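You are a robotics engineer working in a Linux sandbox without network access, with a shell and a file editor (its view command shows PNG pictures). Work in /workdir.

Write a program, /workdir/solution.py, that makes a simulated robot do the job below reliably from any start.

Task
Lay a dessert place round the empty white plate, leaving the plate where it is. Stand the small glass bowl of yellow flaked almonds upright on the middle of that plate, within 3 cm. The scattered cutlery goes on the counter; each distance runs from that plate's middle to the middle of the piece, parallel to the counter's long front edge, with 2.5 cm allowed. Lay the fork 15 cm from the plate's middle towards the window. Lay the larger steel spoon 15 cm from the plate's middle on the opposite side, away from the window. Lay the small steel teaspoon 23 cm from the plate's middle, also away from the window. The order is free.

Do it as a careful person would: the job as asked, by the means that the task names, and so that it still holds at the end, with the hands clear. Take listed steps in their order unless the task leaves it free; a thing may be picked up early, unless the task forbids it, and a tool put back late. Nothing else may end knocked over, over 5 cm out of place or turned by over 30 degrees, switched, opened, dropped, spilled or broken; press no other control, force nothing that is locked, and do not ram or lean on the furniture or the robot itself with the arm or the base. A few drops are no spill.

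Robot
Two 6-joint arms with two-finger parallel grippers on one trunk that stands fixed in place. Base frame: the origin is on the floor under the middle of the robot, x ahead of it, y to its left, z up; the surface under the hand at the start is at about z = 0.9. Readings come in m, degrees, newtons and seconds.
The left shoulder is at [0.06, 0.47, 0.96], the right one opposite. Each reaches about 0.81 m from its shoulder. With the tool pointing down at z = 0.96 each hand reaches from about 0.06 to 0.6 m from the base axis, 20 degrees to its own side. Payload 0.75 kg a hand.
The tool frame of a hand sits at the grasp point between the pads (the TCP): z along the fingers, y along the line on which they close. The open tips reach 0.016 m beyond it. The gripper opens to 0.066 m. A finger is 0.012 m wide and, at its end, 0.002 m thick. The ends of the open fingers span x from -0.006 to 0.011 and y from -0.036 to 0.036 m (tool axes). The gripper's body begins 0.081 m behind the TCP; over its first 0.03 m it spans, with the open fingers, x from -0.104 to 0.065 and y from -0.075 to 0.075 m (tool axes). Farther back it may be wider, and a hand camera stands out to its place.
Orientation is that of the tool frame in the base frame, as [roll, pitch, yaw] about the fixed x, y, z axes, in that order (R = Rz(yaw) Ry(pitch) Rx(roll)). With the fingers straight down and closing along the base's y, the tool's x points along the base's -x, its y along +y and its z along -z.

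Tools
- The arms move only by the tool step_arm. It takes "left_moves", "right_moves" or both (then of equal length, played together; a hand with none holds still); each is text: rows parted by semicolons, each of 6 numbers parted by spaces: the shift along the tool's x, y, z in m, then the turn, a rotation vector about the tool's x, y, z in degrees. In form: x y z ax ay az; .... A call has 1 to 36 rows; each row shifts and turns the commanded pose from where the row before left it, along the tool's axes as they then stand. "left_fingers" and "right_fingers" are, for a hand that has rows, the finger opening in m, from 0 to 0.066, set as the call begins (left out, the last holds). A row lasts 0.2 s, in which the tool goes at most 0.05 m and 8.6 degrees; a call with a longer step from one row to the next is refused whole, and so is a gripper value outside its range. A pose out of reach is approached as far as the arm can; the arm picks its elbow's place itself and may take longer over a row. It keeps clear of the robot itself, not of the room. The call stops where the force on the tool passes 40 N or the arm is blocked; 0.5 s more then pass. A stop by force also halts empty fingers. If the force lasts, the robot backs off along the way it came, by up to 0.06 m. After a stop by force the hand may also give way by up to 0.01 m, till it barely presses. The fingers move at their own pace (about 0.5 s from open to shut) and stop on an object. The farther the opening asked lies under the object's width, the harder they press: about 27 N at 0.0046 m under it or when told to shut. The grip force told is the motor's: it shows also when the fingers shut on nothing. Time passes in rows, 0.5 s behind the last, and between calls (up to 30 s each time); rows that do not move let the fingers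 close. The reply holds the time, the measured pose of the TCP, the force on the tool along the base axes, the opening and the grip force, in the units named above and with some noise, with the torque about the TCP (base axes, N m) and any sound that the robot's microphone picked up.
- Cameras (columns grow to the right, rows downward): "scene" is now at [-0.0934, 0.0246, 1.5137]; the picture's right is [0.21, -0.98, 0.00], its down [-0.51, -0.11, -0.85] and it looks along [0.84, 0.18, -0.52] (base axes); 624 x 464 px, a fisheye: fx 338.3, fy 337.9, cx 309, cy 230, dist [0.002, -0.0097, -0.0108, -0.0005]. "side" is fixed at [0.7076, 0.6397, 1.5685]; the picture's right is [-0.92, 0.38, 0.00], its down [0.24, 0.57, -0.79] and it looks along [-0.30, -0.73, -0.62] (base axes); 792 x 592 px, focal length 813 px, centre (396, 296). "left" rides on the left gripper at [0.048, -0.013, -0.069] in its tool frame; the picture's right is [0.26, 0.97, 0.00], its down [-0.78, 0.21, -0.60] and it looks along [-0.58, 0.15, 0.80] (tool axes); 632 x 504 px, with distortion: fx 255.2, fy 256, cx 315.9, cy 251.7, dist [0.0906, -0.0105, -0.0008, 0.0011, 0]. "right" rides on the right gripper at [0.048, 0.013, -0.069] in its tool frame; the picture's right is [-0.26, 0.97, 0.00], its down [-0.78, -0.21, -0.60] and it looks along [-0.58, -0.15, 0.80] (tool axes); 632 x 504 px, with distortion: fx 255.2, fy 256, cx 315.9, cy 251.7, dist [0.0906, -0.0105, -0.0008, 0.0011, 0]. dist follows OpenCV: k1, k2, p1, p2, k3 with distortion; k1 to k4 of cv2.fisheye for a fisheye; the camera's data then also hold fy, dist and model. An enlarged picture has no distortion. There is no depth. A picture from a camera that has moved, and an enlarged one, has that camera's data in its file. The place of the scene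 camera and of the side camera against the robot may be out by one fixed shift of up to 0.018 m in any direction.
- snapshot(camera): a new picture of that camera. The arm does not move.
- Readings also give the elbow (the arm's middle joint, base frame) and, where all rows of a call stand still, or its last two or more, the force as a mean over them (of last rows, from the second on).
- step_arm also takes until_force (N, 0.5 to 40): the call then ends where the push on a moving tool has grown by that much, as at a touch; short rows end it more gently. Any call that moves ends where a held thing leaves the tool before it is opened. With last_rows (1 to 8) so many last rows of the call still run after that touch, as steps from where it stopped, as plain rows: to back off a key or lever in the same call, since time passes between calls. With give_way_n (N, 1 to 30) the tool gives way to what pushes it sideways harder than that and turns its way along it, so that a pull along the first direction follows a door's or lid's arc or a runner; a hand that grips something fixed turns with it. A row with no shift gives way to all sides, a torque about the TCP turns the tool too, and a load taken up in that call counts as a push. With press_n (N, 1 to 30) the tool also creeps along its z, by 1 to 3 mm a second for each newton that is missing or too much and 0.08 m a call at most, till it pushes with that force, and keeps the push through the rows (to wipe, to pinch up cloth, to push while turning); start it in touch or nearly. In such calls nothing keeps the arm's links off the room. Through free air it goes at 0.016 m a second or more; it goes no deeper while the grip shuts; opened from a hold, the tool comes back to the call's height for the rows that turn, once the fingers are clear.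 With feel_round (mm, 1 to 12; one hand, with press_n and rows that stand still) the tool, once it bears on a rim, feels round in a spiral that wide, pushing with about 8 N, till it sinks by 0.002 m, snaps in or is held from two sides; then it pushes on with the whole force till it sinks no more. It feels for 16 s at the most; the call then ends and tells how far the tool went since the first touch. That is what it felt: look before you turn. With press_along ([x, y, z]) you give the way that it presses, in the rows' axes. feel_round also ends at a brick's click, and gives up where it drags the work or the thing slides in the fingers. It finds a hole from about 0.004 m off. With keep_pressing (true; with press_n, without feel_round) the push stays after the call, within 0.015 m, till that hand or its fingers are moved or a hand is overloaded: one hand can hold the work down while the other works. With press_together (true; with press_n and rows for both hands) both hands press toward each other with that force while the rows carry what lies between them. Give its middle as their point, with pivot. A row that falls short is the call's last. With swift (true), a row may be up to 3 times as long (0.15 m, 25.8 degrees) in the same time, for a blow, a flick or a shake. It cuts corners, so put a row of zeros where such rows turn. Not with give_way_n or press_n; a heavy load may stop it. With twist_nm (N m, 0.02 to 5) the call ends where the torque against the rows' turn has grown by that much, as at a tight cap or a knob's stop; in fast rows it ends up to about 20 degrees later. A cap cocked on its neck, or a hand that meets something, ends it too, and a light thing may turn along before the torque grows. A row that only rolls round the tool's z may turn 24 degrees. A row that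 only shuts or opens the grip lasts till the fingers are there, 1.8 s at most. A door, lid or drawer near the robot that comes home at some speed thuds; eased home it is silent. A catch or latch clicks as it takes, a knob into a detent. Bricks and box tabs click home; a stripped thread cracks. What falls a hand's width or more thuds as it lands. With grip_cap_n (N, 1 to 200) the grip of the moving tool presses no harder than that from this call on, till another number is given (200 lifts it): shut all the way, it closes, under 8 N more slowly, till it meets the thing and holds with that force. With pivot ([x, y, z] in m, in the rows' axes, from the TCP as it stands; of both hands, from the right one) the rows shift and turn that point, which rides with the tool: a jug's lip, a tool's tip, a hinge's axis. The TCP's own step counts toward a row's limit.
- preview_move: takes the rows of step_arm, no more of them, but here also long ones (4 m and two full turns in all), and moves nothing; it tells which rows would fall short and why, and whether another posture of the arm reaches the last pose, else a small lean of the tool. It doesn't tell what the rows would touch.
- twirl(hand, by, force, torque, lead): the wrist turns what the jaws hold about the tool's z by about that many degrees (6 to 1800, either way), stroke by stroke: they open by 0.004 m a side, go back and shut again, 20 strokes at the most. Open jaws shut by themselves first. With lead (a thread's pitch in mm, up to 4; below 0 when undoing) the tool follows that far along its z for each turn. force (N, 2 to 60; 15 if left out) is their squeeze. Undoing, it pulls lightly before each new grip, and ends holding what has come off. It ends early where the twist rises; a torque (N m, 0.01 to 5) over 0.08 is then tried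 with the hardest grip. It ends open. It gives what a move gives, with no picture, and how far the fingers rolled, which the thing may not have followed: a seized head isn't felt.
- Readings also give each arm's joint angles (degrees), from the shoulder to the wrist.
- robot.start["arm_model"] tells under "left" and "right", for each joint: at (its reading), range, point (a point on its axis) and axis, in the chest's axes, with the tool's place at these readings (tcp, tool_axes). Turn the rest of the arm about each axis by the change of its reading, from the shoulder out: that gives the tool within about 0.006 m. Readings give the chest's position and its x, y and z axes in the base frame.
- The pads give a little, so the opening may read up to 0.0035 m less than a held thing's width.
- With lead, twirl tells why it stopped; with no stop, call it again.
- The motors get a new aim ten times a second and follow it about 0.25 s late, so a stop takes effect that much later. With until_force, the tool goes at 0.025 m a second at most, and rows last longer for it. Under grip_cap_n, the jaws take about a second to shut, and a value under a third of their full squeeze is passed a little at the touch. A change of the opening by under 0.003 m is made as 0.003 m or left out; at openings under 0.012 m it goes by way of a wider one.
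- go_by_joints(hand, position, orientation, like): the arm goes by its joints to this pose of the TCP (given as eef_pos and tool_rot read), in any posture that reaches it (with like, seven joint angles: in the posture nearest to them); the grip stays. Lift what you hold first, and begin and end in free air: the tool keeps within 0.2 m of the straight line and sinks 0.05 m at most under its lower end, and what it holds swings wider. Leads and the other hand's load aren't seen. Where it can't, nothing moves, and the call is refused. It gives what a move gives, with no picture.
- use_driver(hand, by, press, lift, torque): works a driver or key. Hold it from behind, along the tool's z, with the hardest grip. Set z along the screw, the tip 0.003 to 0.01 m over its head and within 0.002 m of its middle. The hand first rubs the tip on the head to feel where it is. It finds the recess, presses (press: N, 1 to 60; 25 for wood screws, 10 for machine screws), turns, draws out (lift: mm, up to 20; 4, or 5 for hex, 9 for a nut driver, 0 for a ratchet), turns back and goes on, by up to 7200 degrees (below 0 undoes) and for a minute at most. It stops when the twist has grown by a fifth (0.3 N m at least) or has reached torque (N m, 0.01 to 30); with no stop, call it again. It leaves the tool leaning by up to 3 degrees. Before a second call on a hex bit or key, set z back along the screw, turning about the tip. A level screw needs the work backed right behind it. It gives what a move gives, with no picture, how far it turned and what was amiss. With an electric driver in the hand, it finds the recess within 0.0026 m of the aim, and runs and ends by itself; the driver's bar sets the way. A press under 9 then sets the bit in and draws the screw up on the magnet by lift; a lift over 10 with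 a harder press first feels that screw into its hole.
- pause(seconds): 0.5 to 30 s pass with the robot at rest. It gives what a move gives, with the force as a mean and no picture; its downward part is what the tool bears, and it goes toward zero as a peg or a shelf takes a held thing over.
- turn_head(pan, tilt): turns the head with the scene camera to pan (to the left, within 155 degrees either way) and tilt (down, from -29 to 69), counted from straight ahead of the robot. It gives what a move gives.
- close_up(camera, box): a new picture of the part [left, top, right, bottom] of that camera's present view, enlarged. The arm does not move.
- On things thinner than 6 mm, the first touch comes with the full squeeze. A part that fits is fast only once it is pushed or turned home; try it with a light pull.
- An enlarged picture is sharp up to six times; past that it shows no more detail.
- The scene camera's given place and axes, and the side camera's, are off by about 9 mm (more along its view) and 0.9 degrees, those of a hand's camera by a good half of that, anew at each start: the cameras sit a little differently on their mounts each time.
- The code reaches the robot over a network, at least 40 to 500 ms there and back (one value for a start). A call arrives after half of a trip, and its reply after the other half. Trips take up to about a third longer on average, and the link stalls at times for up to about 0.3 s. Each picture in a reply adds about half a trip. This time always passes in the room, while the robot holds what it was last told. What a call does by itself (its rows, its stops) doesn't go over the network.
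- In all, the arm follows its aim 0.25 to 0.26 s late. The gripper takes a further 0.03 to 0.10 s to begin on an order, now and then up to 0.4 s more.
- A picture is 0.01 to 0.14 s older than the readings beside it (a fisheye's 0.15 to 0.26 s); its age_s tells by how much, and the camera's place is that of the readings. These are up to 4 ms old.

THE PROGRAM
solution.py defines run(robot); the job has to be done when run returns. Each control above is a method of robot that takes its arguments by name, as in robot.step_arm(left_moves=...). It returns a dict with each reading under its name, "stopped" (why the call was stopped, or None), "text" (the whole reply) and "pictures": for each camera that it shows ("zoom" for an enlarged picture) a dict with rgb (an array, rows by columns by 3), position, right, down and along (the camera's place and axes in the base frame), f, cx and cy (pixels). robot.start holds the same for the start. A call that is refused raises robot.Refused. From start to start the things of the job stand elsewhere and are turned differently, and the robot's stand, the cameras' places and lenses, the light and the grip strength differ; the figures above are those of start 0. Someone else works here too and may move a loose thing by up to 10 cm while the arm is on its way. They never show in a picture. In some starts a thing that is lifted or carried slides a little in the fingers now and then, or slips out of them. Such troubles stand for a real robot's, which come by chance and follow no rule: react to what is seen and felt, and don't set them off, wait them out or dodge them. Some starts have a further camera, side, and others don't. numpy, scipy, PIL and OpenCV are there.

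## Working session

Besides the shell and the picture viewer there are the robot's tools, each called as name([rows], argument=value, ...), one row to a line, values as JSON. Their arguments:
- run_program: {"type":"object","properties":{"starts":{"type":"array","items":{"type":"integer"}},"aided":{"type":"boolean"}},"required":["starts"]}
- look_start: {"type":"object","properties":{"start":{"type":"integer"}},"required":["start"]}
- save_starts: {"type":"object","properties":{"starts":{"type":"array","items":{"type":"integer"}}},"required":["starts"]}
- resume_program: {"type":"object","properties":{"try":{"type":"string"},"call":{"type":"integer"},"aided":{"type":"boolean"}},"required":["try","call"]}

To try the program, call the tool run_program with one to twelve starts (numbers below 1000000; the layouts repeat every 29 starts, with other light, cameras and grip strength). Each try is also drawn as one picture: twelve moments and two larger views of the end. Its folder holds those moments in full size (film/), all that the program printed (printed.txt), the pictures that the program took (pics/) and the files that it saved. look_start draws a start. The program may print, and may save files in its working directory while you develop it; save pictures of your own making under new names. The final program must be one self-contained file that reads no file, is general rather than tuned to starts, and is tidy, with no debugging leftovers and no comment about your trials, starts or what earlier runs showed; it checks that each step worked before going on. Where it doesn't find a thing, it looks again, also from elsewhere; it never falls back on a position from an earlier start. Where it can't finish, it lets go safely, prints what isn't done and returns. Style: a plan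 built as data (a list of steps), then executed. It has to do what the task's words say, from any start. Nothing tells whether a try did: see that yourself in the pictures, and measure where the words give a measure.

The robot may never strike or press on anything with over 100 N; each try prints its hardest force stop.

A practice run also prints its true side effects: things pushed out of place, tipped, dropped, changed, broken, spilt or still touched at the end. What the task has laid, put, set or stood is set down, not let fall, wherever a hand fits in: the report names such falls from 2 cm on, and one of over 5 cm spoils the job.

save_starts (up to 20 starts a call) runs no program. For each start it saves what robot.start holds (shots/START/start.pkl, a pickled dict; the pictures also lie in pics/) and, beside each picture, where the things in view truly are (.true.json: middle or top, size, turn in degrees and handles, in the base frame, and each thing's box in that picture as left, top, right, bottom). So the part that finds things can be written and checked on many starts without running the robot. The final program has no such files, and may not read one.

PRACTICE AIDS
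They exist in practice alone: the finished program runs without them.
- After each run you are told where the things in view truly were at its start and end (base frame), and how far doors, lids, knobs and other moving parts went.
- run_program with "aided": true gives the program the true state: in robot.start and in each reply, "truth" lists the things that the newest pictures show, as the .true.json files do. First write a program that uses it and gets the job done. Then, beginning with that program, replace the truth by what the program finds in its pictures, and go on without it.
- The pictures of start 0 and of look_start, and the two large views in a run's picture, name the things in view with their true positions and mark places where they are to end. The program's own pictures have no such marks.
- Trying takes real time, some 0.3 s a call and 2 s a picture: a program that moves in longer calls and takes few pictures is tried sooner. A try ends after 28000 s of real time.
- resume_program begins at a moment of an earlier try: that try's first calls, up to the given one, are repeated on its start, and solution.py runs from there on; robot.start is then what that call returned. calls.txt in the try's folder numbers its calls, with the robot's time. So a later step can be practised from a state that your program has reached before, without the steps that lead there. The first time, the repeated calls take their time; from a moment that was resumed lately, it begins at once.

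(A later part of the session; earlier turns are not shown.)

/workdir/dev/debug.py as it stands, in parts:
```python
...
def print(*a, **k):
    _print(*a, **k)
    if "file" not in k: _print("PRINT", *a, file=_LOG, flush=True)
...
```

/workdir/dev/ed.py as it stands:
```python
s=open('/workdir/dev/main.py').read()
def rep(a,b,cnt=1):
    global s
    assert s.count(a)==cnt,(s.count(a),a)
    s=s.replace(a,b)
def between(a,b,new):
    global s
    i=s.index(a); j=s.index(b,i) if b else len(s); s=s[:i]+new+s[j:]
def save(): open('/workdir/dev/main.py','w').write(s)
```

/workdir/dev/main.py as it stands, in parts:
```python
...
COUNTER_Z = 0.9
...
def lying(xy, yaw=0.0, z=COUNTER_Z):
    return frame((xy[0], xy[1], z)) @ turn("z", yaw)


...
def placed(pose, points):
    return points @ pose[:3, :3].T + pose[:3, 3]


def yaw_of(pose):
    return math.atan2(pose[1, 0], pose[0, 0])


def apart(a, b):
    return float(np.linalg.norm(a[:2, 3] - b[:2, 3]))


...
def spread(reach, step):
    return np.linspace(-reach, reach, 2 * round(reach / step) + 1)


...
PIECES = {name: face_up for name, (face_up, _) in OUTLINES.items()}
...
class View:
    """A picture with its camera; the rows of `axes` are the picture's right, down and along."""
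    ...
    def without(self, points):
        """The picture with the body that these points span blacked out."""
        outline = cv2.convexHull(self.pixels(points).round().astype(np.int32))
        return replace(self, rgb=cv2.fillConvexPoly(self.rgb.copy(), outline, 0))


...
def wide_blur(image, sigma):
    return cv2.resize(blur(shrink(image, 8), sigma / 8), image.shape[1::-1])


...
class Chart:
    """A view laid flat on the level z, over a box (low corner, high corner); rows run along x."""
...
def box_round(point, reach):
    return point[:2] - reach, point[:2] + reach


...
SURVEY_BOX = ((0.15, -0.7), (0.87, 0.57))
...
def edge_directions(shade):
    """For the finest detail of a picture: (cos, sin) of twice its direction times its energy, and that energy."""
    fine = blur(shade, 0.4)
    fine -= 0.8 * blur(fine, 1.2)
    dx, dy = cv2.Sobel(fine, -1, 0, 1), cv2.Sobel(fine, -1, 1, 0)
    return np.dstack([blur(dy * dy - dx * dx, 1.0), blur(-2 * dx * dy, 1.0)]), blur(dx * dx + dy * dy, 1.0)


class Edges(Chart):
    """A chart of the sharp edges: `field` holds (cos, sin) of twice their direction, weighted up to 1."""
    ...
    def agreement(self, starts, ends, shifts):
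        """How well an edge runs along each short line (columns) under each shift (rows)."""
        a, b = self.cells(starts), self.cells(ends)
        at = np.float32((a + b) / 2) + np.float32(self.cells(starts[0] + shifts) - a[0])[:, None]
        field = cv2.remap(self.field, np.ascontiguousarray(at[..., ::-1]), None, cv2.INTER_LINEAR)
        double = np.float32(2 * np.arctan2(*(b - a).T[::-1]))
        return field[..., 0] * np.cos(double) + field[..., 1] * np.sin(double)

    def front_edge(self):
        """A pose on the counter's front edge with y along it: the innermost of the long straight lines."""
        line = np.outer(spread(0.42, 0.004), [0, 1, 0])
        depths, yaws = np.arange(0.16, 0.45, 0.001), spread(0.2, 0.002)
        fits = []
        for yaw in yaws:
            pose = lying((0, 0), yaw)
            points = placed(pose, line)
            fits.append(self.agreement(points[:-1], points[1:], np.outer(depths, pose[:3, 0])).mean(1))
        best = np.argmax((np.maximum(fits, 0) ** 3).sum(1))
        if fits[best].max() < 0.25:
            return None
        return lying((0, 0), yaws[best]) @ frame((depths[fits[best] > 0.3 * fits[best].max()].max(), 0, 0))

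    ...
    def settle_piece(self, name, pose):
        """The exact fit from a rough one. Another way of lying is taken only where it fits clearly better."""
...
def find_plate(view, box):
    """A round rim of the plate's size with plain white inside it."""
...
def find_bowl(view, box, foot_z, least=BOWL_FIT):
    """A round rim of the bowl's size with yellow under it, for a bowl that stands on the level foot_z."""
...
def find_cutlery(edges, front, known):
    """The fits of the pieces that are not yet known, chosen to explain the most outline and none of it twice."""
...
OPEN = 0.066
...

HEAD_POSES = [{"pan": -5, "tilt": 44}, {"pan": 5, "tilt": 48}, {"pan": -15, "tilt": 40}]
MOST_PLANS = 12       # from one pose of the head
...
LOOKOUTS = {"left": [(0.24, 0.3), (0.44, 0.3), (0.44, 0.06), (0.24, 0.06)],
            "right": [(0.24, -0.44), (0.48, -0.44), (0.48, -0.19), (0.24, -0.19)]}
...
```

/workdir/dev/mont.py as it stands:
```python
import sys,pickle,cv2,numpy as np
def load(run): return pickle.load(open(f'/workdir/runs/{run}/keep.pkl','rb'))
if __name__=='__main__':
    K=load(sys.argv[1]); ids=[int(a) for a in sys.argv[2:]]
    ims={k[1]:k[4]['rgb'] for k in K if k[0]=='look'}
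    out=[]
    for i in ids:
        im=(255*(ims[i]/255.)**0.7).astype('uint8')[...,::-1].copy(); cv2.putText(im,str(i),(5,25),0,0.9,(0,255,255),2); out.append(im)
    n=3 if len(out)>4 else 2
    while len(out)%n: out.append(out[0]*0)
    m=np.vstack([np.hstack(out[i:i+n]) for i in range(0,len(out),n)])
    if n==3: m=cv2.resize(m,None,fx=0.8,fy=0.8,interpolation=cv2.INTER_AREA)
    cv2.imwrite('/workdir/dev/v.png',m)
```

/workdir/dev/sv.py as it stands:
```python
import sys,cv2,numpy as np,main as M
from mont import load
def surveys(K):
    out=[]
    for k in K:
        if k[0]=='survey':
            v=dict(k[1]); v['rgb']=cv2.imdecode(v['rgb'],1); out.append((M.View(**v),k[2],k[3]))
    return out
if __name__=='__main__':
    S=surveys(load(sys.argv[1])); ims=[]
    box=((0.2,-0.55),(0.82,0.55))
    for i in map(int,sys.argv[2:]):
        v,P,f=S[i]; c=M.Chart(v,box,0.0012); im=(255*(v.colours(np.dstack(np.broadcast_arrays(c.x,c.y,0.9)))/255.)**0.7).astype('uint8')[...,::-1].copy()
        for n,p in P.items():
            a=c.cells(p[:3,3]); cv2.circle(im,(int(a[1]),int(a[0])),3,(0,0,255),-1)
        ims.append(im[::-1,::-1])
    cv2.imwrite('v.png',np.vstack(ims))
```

View /workdir/dev/v.png

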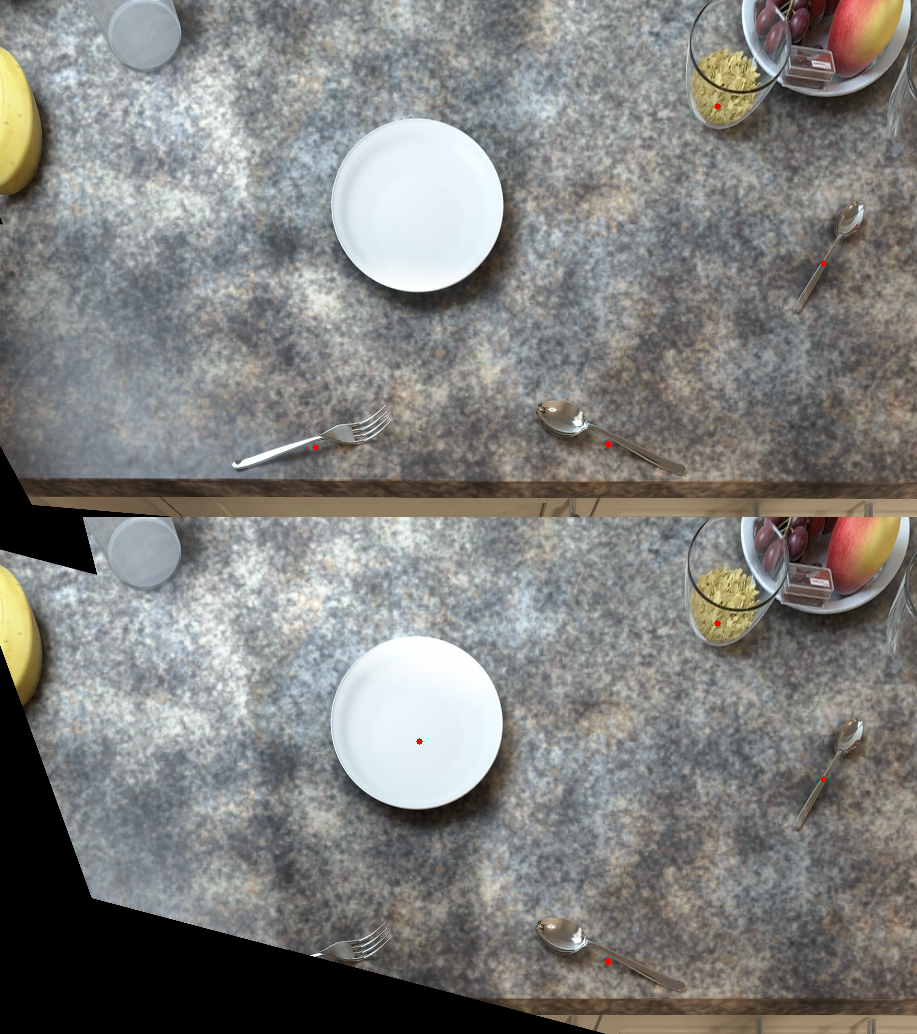

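```bash
cd /workdir/dev; python mont.py 026_start76 23 24 25 26; cat > t55.py <<'E'
# what the lookouts find, per look
import sys,numpy as np,main as M,time
from mont import load
for run in sys.argv[1:]:
    K=load(run); S=[k for k in K if k[0]=='survey']; front=S[0][3]; truth=S[0][2]
    L=[k for k in K if k[0]=='look' and 'find_places' in k[3]][:8]
    spots=M.LOOKOUTS['left']+M.LOOKOUTS['right']
    for k,spot in zip(L,spots):
        v=M.View(**k[4]); box=M.box_round(np.add(spot,(0.08,0)),0.28); E=M.Edges(v,box)
        f=M.find_cutlery(E,front,{})
        direct={n:round(float(E.settle_piece(n,truth[n]).score),2) for n in M.PIECES if M.apart(truth[n],k[6])<0.27}
        pl=M.find_plate(v,box); bo=M.find_bowl(v,box,0.9)
        print(run,k[1],spot,{n:(round(float(s.score),2),round(1000*M.apart(s.pose,truth[n]))) for n,s in f.items()},'direct',direct,'plate',pl and round(float(pl.score),2),'bowl',bo and round(float(bo.score),2),flush=True)
E
python t55.py 026_start76 026_start82 026_start89 026_start90
```

```text
026_start76 3 (0.24, 0.3) {'fork': (0.63, 4)} direct {'fork': 0.63} plate None bowl None
026_start76 4 (0.44, 0.3) {} direct {'fork': 0.0} plate None bowl None
026_start76 5 (0.44, 0.06) {} direct {'fork': 0.0} plate 0.54 bowl None
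026_start76 6 (0.24, 0.06) {'fork': (0.55, 1)} direct {'fork': 0.56, 'spoon': 0.0} plate 0.52 bowl None
026_start76 7 (0.24, -0.44) {'teaspoon': (0.38, 1)} direct {'spoon': 0.0, 'teaspoon': 0.38} plate None bowl None
026_start76 8 (0.48, -0.44) {'teaspoon': (0.54, 2)} direct {'teaspoon': 0.55} plate None bowl None
026_start76 9 (0.48, -0.19) {} direct {'spoon': 0.0, 'teaspoon': 0.42} plate None bowl 0.52
026_start76 10 (0.24, -0.19) {} direct {'spoon': 0.32} plate None bowl None
026_start82 3 (0.24, 0.3) {} direct {'fork': 0.2} plate None bowl None
026_start82 4 (0.44, 0.3) {'teaspoon': (0.37, 613)} direct {'fork': 0.0} plate None bowl None
026_start82 5 (0.44, 0.06) {} direct {'fork': 0.0} plate 0.31 bowl None
026_start82 6 (0.24, 0.06) {'fork': (0.39, 2)} direct {'fork': 0.39, 'spoon': 0.0} plate None bowl None
026_start82 7 (0.24, -0.44) {'teaspoon': (0.4, 0)} direct {'teaspoon': 0.4} plate None bowl None
026_start82 8 (0.48, -0.44) {'teaspoon': (0.4, 388)} direct {'teaspoon': 0.0} plate None bowl None
026_start82 9 (0.48, -0.19) {} direct {'spoon': 0.0} plate 0.28 bowl 0.48
026_start82 10 (0.24, -0.19) {'spoon': (0.4, 0)} direct {'spoon': 0.4} plate None bowl None
026_start89 3 (0.24, 0.3) {} direct {'fork': 0.07} plate None bowl None
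026_start89 4 (0.44, 0.3) {} direct {'fork': 0.0} plate None bowl None
026_start89 5 (0.44, 0.06) {'fork': (0.67, 1)} direct {'fork': 0.68} plate 0.53 bowl None
026_start89 6 (0.24, 0.06) {} direct {'fork': 0.28} plate 0.43 bowl None
026_start89 7 (0.24, -0.44) {'teaspoon': (0.36, 178)} direct {} plate None bowl None
026_start89 8 (0.48, -0.44) {} direct {'spoon': 0.0, 'teaspoon': 0.34} plate None bowl None
026_start89 9 (0.48, -0.19) {'teaspoon': (0.46, 3)} direct {'spoon': 0.0, 'teaspoon': 0.46} plate None bowl 0.48
026_start89 10 (0.24, -0.19) {'fork': (0.39, 508), 'spoon': (0.47, 0)} direct {'spoon': 0.47} plate None bowl None
026_start90 3 (0.24, 0.3) {'teaspoon': (0.42, 550)} direct {'fork': 0.33} plate None bowl None
026_start90 4 (0.44, 0.3) {} direct {'fork': 0.0} plate 0.37 bowl None
026_start90 5 (0.44, 0.06) {} direct {'fork': 0.0, 'spoon': 0.0} plate 0.3 bowl None
026_start90 6 (0.24, 0.06) {} direct {'fork': 0.09, 'spoon': 0.34} plate None bowl None
026_start90 7 (0.24, -0.44) {} direct {} plate None bowl None
026_start90 8 (0.48, -0.44) {'teaspoon': (0.58, 1)} direct {'teaspoon': 0.58} plate None bowl None
026_start90 9 (0.48, -0.19) {'teaspoon': (0.55, 1)} direct {'teaspoon': 0.55} plate None bowl None
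026_start90 10 (0.24, -0.19) {'teaspoon': (0.42, 1)} direct {'spoon': 0.0, 'teaspoon': 0.42} plate None bowl None
```

View /workdir/dev/v.png

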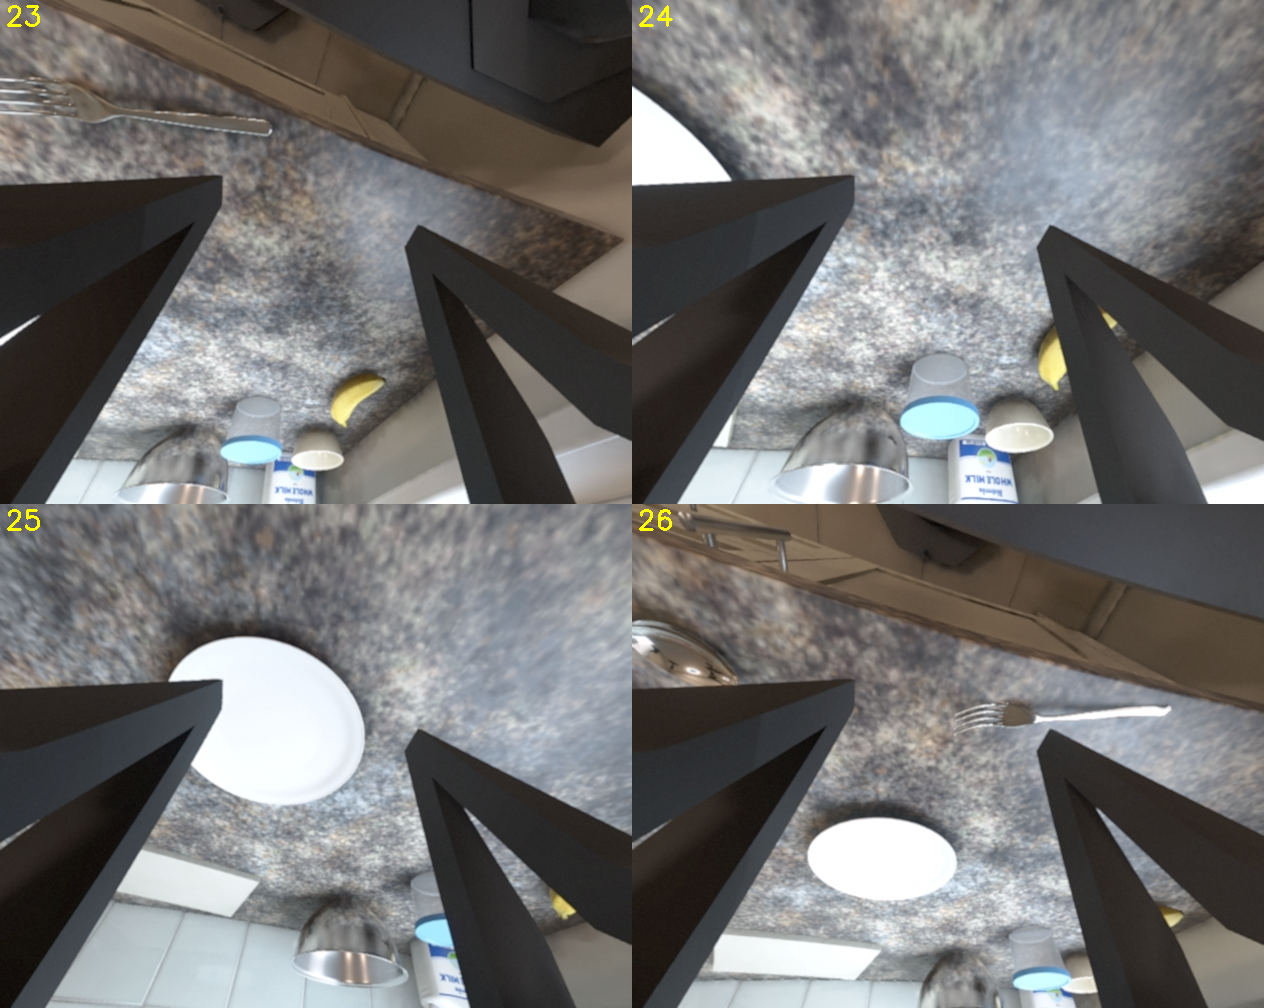

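```bash
cd /workdir/dev; cat > t56.py <<'E'
import numpy as np,main as M,cv2
from mont import load
from sv import surveys
K=load('026_start76'); S=surveys(K)
for v,p,f in S[:3]: print(f[:2,3],np.degrees(M.yaw_of(f)))
for i in (23,26):
    k=[k for k in K if k[0]=='look' and k[1]==i][0]; v=M.View(**k[4]); spot={23:(0.24,0.3),26:(0.24,0.06)}[i]
    E=M.Edges(v,M.box_round(np.add(spot,(0.08,0)),0.28))
    for j in (0,2):
        print(i,j,{n:round(float(s.score),2) for n,s in M.find_cutlery(E,S[j][2],{}).items()}, {n:round(float(s.score),2) for n,s in M.find_cutlery(E,S[j][2],S[2][1]).items()})
E
python t56.py; grep -l "LOOK.*find_places" ../runs/0[12][0-9]_*/log.txt
```

```text
[ 0.24499951 -0.00049   ] -0.11459155902616472
[ 0.24499804 -0.00098   ] -0.2291831180523295
[0.296 0.   ] 0.0
23 0 {'fork': 0.65} {'fork': 0.65}
23 2 {} {}
26 0 {'fork': 0.54} {'fork': 0.54}
26 2 {} {}
../runs/016_start35/log.txt
../runs/019_start60/log.txt
../runs/021_start70/log.txt
../runs/026_start76/log.txt
../runs/026_start82/log.txt
../runs/026_start89/log.txt
../runs/026_start90/log.txt
```

```bash
cd /workdir/dev; grep -E "PRINT|SURVEY|LOOK.*find_places" ../runs/021_start70/log.txt | sed "s/'//g; s/\.0,/,/g" | cut -c1-170 | grep -B3 -A3 find_places | head -30; cat > t57.py <<'E'
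# front-edge margins
import glob,numpy as np,main as M,cv2
from mont import load
from main import *
def prof(E):
    line = np.outer(spread(0.42, 0.004), [0, 1, 0]); depths, yaws = np.arange(0.16, 0.45, 0.001), spread(0.2, 0.002)
    A=[]
    for yaw in yaws:
        pose = lying((0, 0), yaw); points = placed(pose, line)
        A.append(E.agreement(points[:-1], points[1:], np.outer(depths, pose[:3, 0])))
    fits=np.array([a.mean(1) for a in A]); best = np.argmax((np.maximum(fits, 0) ** 3).sum(1))
    return depths,fits[best],np.median(A[best].reshape(len(depths),7,-1).mean(2),axis=1)
rows=[]
for d in sorted(glob.glob('/workdir/runs/0[12][0-9]_*/keep.pkl')):
    run=d.split('/')[-2]
    if int(run[:3])<18 or run[:3] in('021','025'): continue
    S=[k for k in load(run) if k[0]=='survey']
    for k in S[:3 if run=='026_start76' else 1]:
        v=dict(k[1]); v['rgb']=cv2.imdecode(v['rgb'],1)
        D,f,m=prof(Edges(View(**v),SURVEY_BOX))
        true=0.29 if int(run.split('start')[1])%29==2 else 0.24
        edge=np.abs(D-true)<0.012; inner=D>true+0.016
        rows.append((run,round(k[3][0,3],3),round(np.degrees(yaw_of(k[3])),1),*np.round([f.max(),f[edge].max(),f[inner].max(),m.max(),m[edge].max(),m[inner].max()],2)))
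R=np.array([r[1:] for r in rows],float)
print('front yaw | mean: max edge inner | median: max edge inner'); print(R[:-6].min(0),R[:-6].max(0),sep='\n')
print('edge/max',(R[:,4]/R[:,3]).min(),(R[:,7]/R[:,6]).min(),'inner/max',np.sort(R[:,5]/R[:,3])[-4:],np.sort(R[:,8]/R[:,6])[-4:])
for r in rows[-6:]: print(r[0],np.array(r[1:],float))
E
python t57.py
```

```text
PRINT setback: the teaspoon is not where it was
SURVEY {plate: [534, 250, 900, 0], bowl: [532, 248, 907, 0], fork: [533, 398, 900, 0], spoon: [534, 97, 901, -1, -17], teaspoon: [402, -364, 900, -32, -17]}
PRINT teaspoon: right hand, to x 0.410, y -0.105
   LOOK #32 find_places<survey_again<execute<lay_place n158 shift [-1.2  7.5  1.9] turn [ 1.6  1.1 -2.4] true [ 235.2  309.5 1078.6]  0.5s
   LOOK #33 find_places<survey_again<execute<lay_place n131 shift [-0.8  5.4  1.6] turn [ 1.2  1.5 -2.4] true [ 439.7  297.3 1067.3]  0.5s
   LOOK #34 find_places<survey_again<execute<lay_place n165 shift [-0.2  6.2  1.6] turn [ 1.9  0.9 -2.3] true [ 426.1   77.5 1068. ]  0.5s
   LOOK #35 find_places<survey_again<execute<lay_place n173 shift [0.7 7.1 2.6] turn [ 1.9  0.6 -2.4] true [ 243.9   57.8 1058.9]  0.5s
   LOOK #36 find_places<survey_again<execute<lay_place n194 shift [-3.   1.3  0.9] turn [ 1.3 -0.5  2.6] true [ 237.6 -441.7 1077.8]  0.5s
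   LOOK #37 find_places<survey_again<execute<lay_place n189 shift [-1.4 -0.5  1.2] turn [ 1.3 -0.6  2.5] true [ 478.9 -439.2 1070.7]  0.5s
   LOOK #38 find_places<survey_again<execute<lay_place n214 shift [-0.7  1.1  2.2] turn [1.6 0.1 2.8] true [ 482.6 -188.4 1066.4]  0.5s
   LOOK #39 find_places<survey_again<execute<lay_place n178 shift [-4.7  2.   1.9] turn [1.6 0.7 2.5] true [ 238.6 -186.6 1061.7]  0.5s
SURVEY {plate: [534, 250, 900, 0], bowl: [532, 248, 907, 0], fork: [534, 398, 900, 0], spoon: [534, 97, 901, -1, -17], teaspoon: [409, -104, 900, -61, -17]}
PRINT teaspoon: left hand, to x 0.534, y 0.020
PRINT setback: the left arm stopped: stopped in row 2 (left hand): the held thing left the tool; the commanded pose is now the measured one
front yaw | mean: max edge inner | median: max edge inner
[ 0.238      -0.6         0.68000001  0.40000001  0.04        0.75
  0.40000001  0.05      ]
[0.291      0.8        0.82999998 0.68000001 0.12       0.85000002
 0.75999999 0.12      ]Traceback (most recent call last):
  File "/workdir/dev/t57.py", line 26, in <module>
    print('edge/max',(R[:,4]/R[:,3]).min(),(R[:,7]/R[:,6]).min(),'inner/max',np.sort(R[:,5]/R[:,3])[-4:],np.sort(R[:,8]/R[:,6])[-4:])
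                                                                                                                 ~^^^^^
IndexError: index 8 is out of bounds for axis 1 with size 8
```

```bash
cd /workdir/dev; cat > e4.py <<'E'
from ed import *
rep('''            fits.append(self.agreement(points[:-1], points[1:], np.outer(depths, pose[:3, 0])).mean(1))
''','''            each = self.agreement(points[:-1], points[1:], np.outer(depths, pose[:3, 0]))
            fits.append(np.median([stretch.mean(1) for stretch in np.array_split(each, 7, axis=1)], axis=0))
''')
rep('{"pan": 5, "tilt": 48}, {"pan": -15, "tilt": 40}]','{"pan": 4, "tilt": 48}, {"pan": -11, "tilt": 49}]')
save()
E
python e4.py; cat > t58.py <<'E'
import glob,numpy as np,cv2
from mont import load
from main import *
out=[]
for d in sorted(glob.glob('/workdir/runs/0[12][0-9]_*/keep.pkl')):
    run=d.split('/')[-2]
    if int(run[:3])<16: continue
    try: S=[k for k in load(run) if k[0]=='survey']
    except Exception: continue
    for k in S[:3 if run[:3]=='026' else 1]:
        v=dict(k[1]); v['rgb']=cv2.imdecode(v['rgb'],1)
        f=Edges(View(**v),SURVEY_BOX).front_edge()
        if f is None: print(run,'None'); continue
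        out.append((1000*(f[0,3]-k[3][0,3]),np.degrees(yaw_of(f)),np.degrees(yaw_of(k[3]))))
out=np.array(out); print(len(out),out.min(0),out.max(0),out.std(0))
E
python t58.py
```

```text
026_start76 None
82 [-2.00423794 -0.68754935 -0.5729578 ] [1.99654803 0.80214091 0.80214091] [0.84380471 0.26948847 0.257652  ]
```

```bash
cd /workdir/dev; cat > t59.py <<'E'
import sys,numpy as np,main as M,cv2
from mont import load
from main import *
class E2(Edges):
    def __init__(self, view, box, cell):
        Chart.__init__(self,view, box, cell, COUNTER_Z); self.fewest_parts=6
        self.field, energy = edge_directions(self.shade)
        usual = np.exp(wide_blur(np.log(energy + 1e-4), 24))
        self.field *= (self.seen / (energy + usual))[..., None]
        self.field -= wide_blur(self.field, 48)
        self.field *= self.seen[..., None]
def masked(v,tool):
    for side in (1,-1):
        pts=np.array([(x*d,side*(OPEN/2+b),z) for x in (1,-1) for d,bb,z in ((0.006,0.002,0.017),(0.012,0.016,-0.005),(0.016,0.045,-0.05)) for b in (-0.001,bb)])+[0.004,0,0]
        v=v.without(placed(tool,pts))
    return v
spots=LOOKOUTS['left']+LOOKOUTS['right']
data=[]
for run in ['026_start76','026_start82','026_start89','026_start90','021_start70']:
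    K=load(run); 
    i0=[i for i,k in enumerate(K) if k[0]=='look' and 'find_places' in k[3]][0]
    S=[k for k in K[i0:] if k[0]=='survey'][0]
    data.append((run,S[3],S[2],[k for k in K if k[0]=='look' and 'find_places' in k[3]][:8]))
if len(sys.argv)>1:
    ims=[(255*(masked(View(**k[4]),k[6]).rgb/255.)**0.6).astype('uint8')[...,::-1] for d in data[:4] for k in (d[3][3],d[3][6])]
    cv2.imwrite('v.png',cv2.resize(np.vstack([np.hstack(ims[:4]),np.hstack(ims[4:])]),None,fx=.55,fy=.55,interpolation=cv2.INTER_AREA)); sys.exit()
M.FAINT_PIECE_FIT=0.25
for cell,mask in ((0.0005,1),(0.0007,0),(0.0007,1),(0.001,1)):
    T=[];F=[]
    for run,front,truth,L in data:
        best={n:0 for n in PIECES}; worst=0
        for k,spot in zip(L,spots):
            v=View(**k[4]); v=masked(v,k[6]) if mask else v
            E=E2(v,box_round(np.add(spot,(0.08,0)),0.28),cell)
            for n in PIECES:
                f=find_cutlery(E,front,{m:truth[m] for m in PIECES if m!=n}).get(n)
                if f and apart(f.pose,truth[n])<0.015: best[n]=max(best[n],f.score)
                elif f: worst=max(worst,f.score)
        T+=list(best.values()); F.append(worst)
    print(cell,mask,np.round(T,2),'false',np.round(F,2),flush=True)
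E
python t59.py show; time python t59.py
```

```text
0.0005 1 [0.63 0.   0.54 0.52 0.   0.4  0.67 0.53 0.64 0.66 0.34 0.56 0.49 0.45
 0.  ] false [0.35 0.4  0.34 0.33 0.37]
0.0007 0 [0.64 0.31 0.6  0.46 0.41 0.44 0.74 0.49 0.48 0.34 0.38 0.65 0.45 0.5
 0.  ] false [0.38 0.5  0.39 0.36 0.34]
Still running in the background as job /tmp/bash_jobs.1000/a782fefd48c6 (pid 8284).
```

View /workdir/dev/v.png

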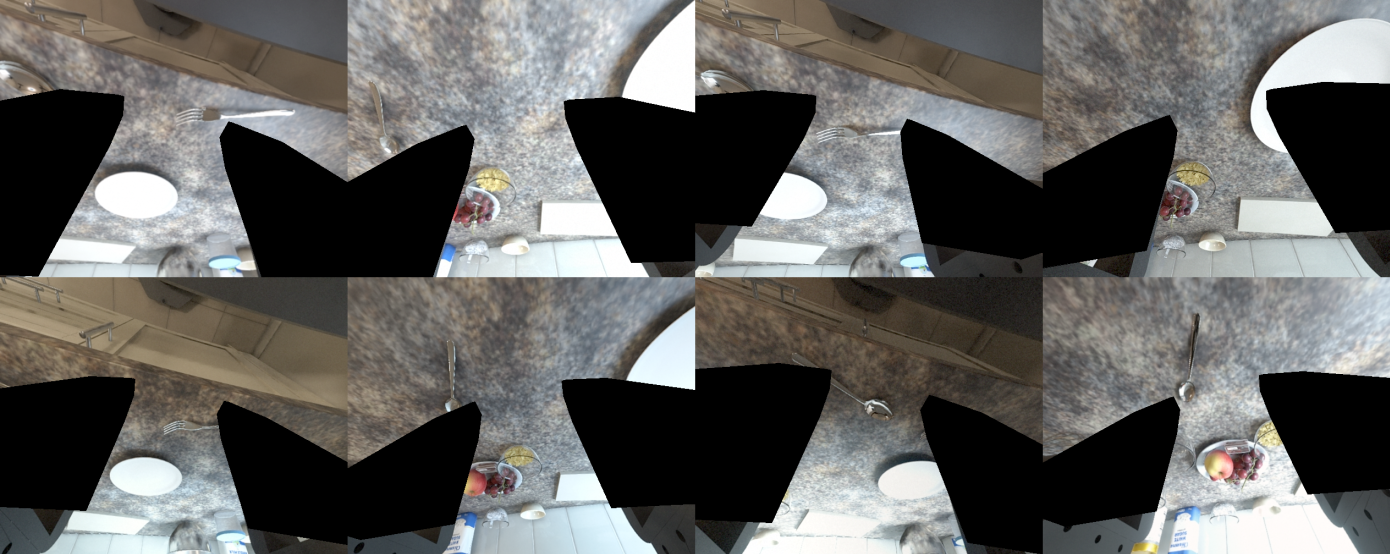

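```bash
cat /tmp/bash_jobs.1000/a782fefd48c6/rc 2>/dev/null; kill -- -$(cat /tmp/bash_jobs.1000/a782fefd48c6/pid) 2>/dev/null; cat /tmp/bash_jobs.1000/a782fefd48c6/stdout | tail -30; cd /workdir; ls; cat dev/mk.sh; wc -l dev/main.py solution.py; ps aux | grep python | head
```

```text
0.0005 1 [0.63 0.   0.54 0.52 0.   0.4  0.67 0.53 0.64 0.66 0.34 0.56 0.49 0.45
 0.  ] false [0.35 0.4  0.34 0.33 0.37]
0.0007 0 [0.64 0.31 0.6  0.46 0.41 0.44 0.74 0.49 0.48 0.34 0.38 0.65 0.45 0.5
 0.  ] false [0.38 0.5  0.39 0.36 0.34]
0.0007 1 [0.65 0.   0.6  0.61 0.   0.44 0.74 0.54 0.66 0.   0.39 0.62 0.54 0.5
 0.  ] false [0.41 0.45 0.39 0.34 0.34]
dev
pics
runs
shots
solution.py
start0
#!/bin/bash
cd /workdir
if [ "$1" = d ]; then cat dev/main.py dev/debug.py > solution.py; else cp dev/main.py solution.py; fi
python3 -m py_compile solution.py && rm -rf __pycache__
  1247 dev/main.py
  1335 solution.py
  2582 total
agent     8291  143  0.0      0     0 ?        Z    11:12  16:39 [python3.13] <defunct>
agent     8327  0.0  0.0   4320  2576 ?        S    11:24   0:00 grep python
```

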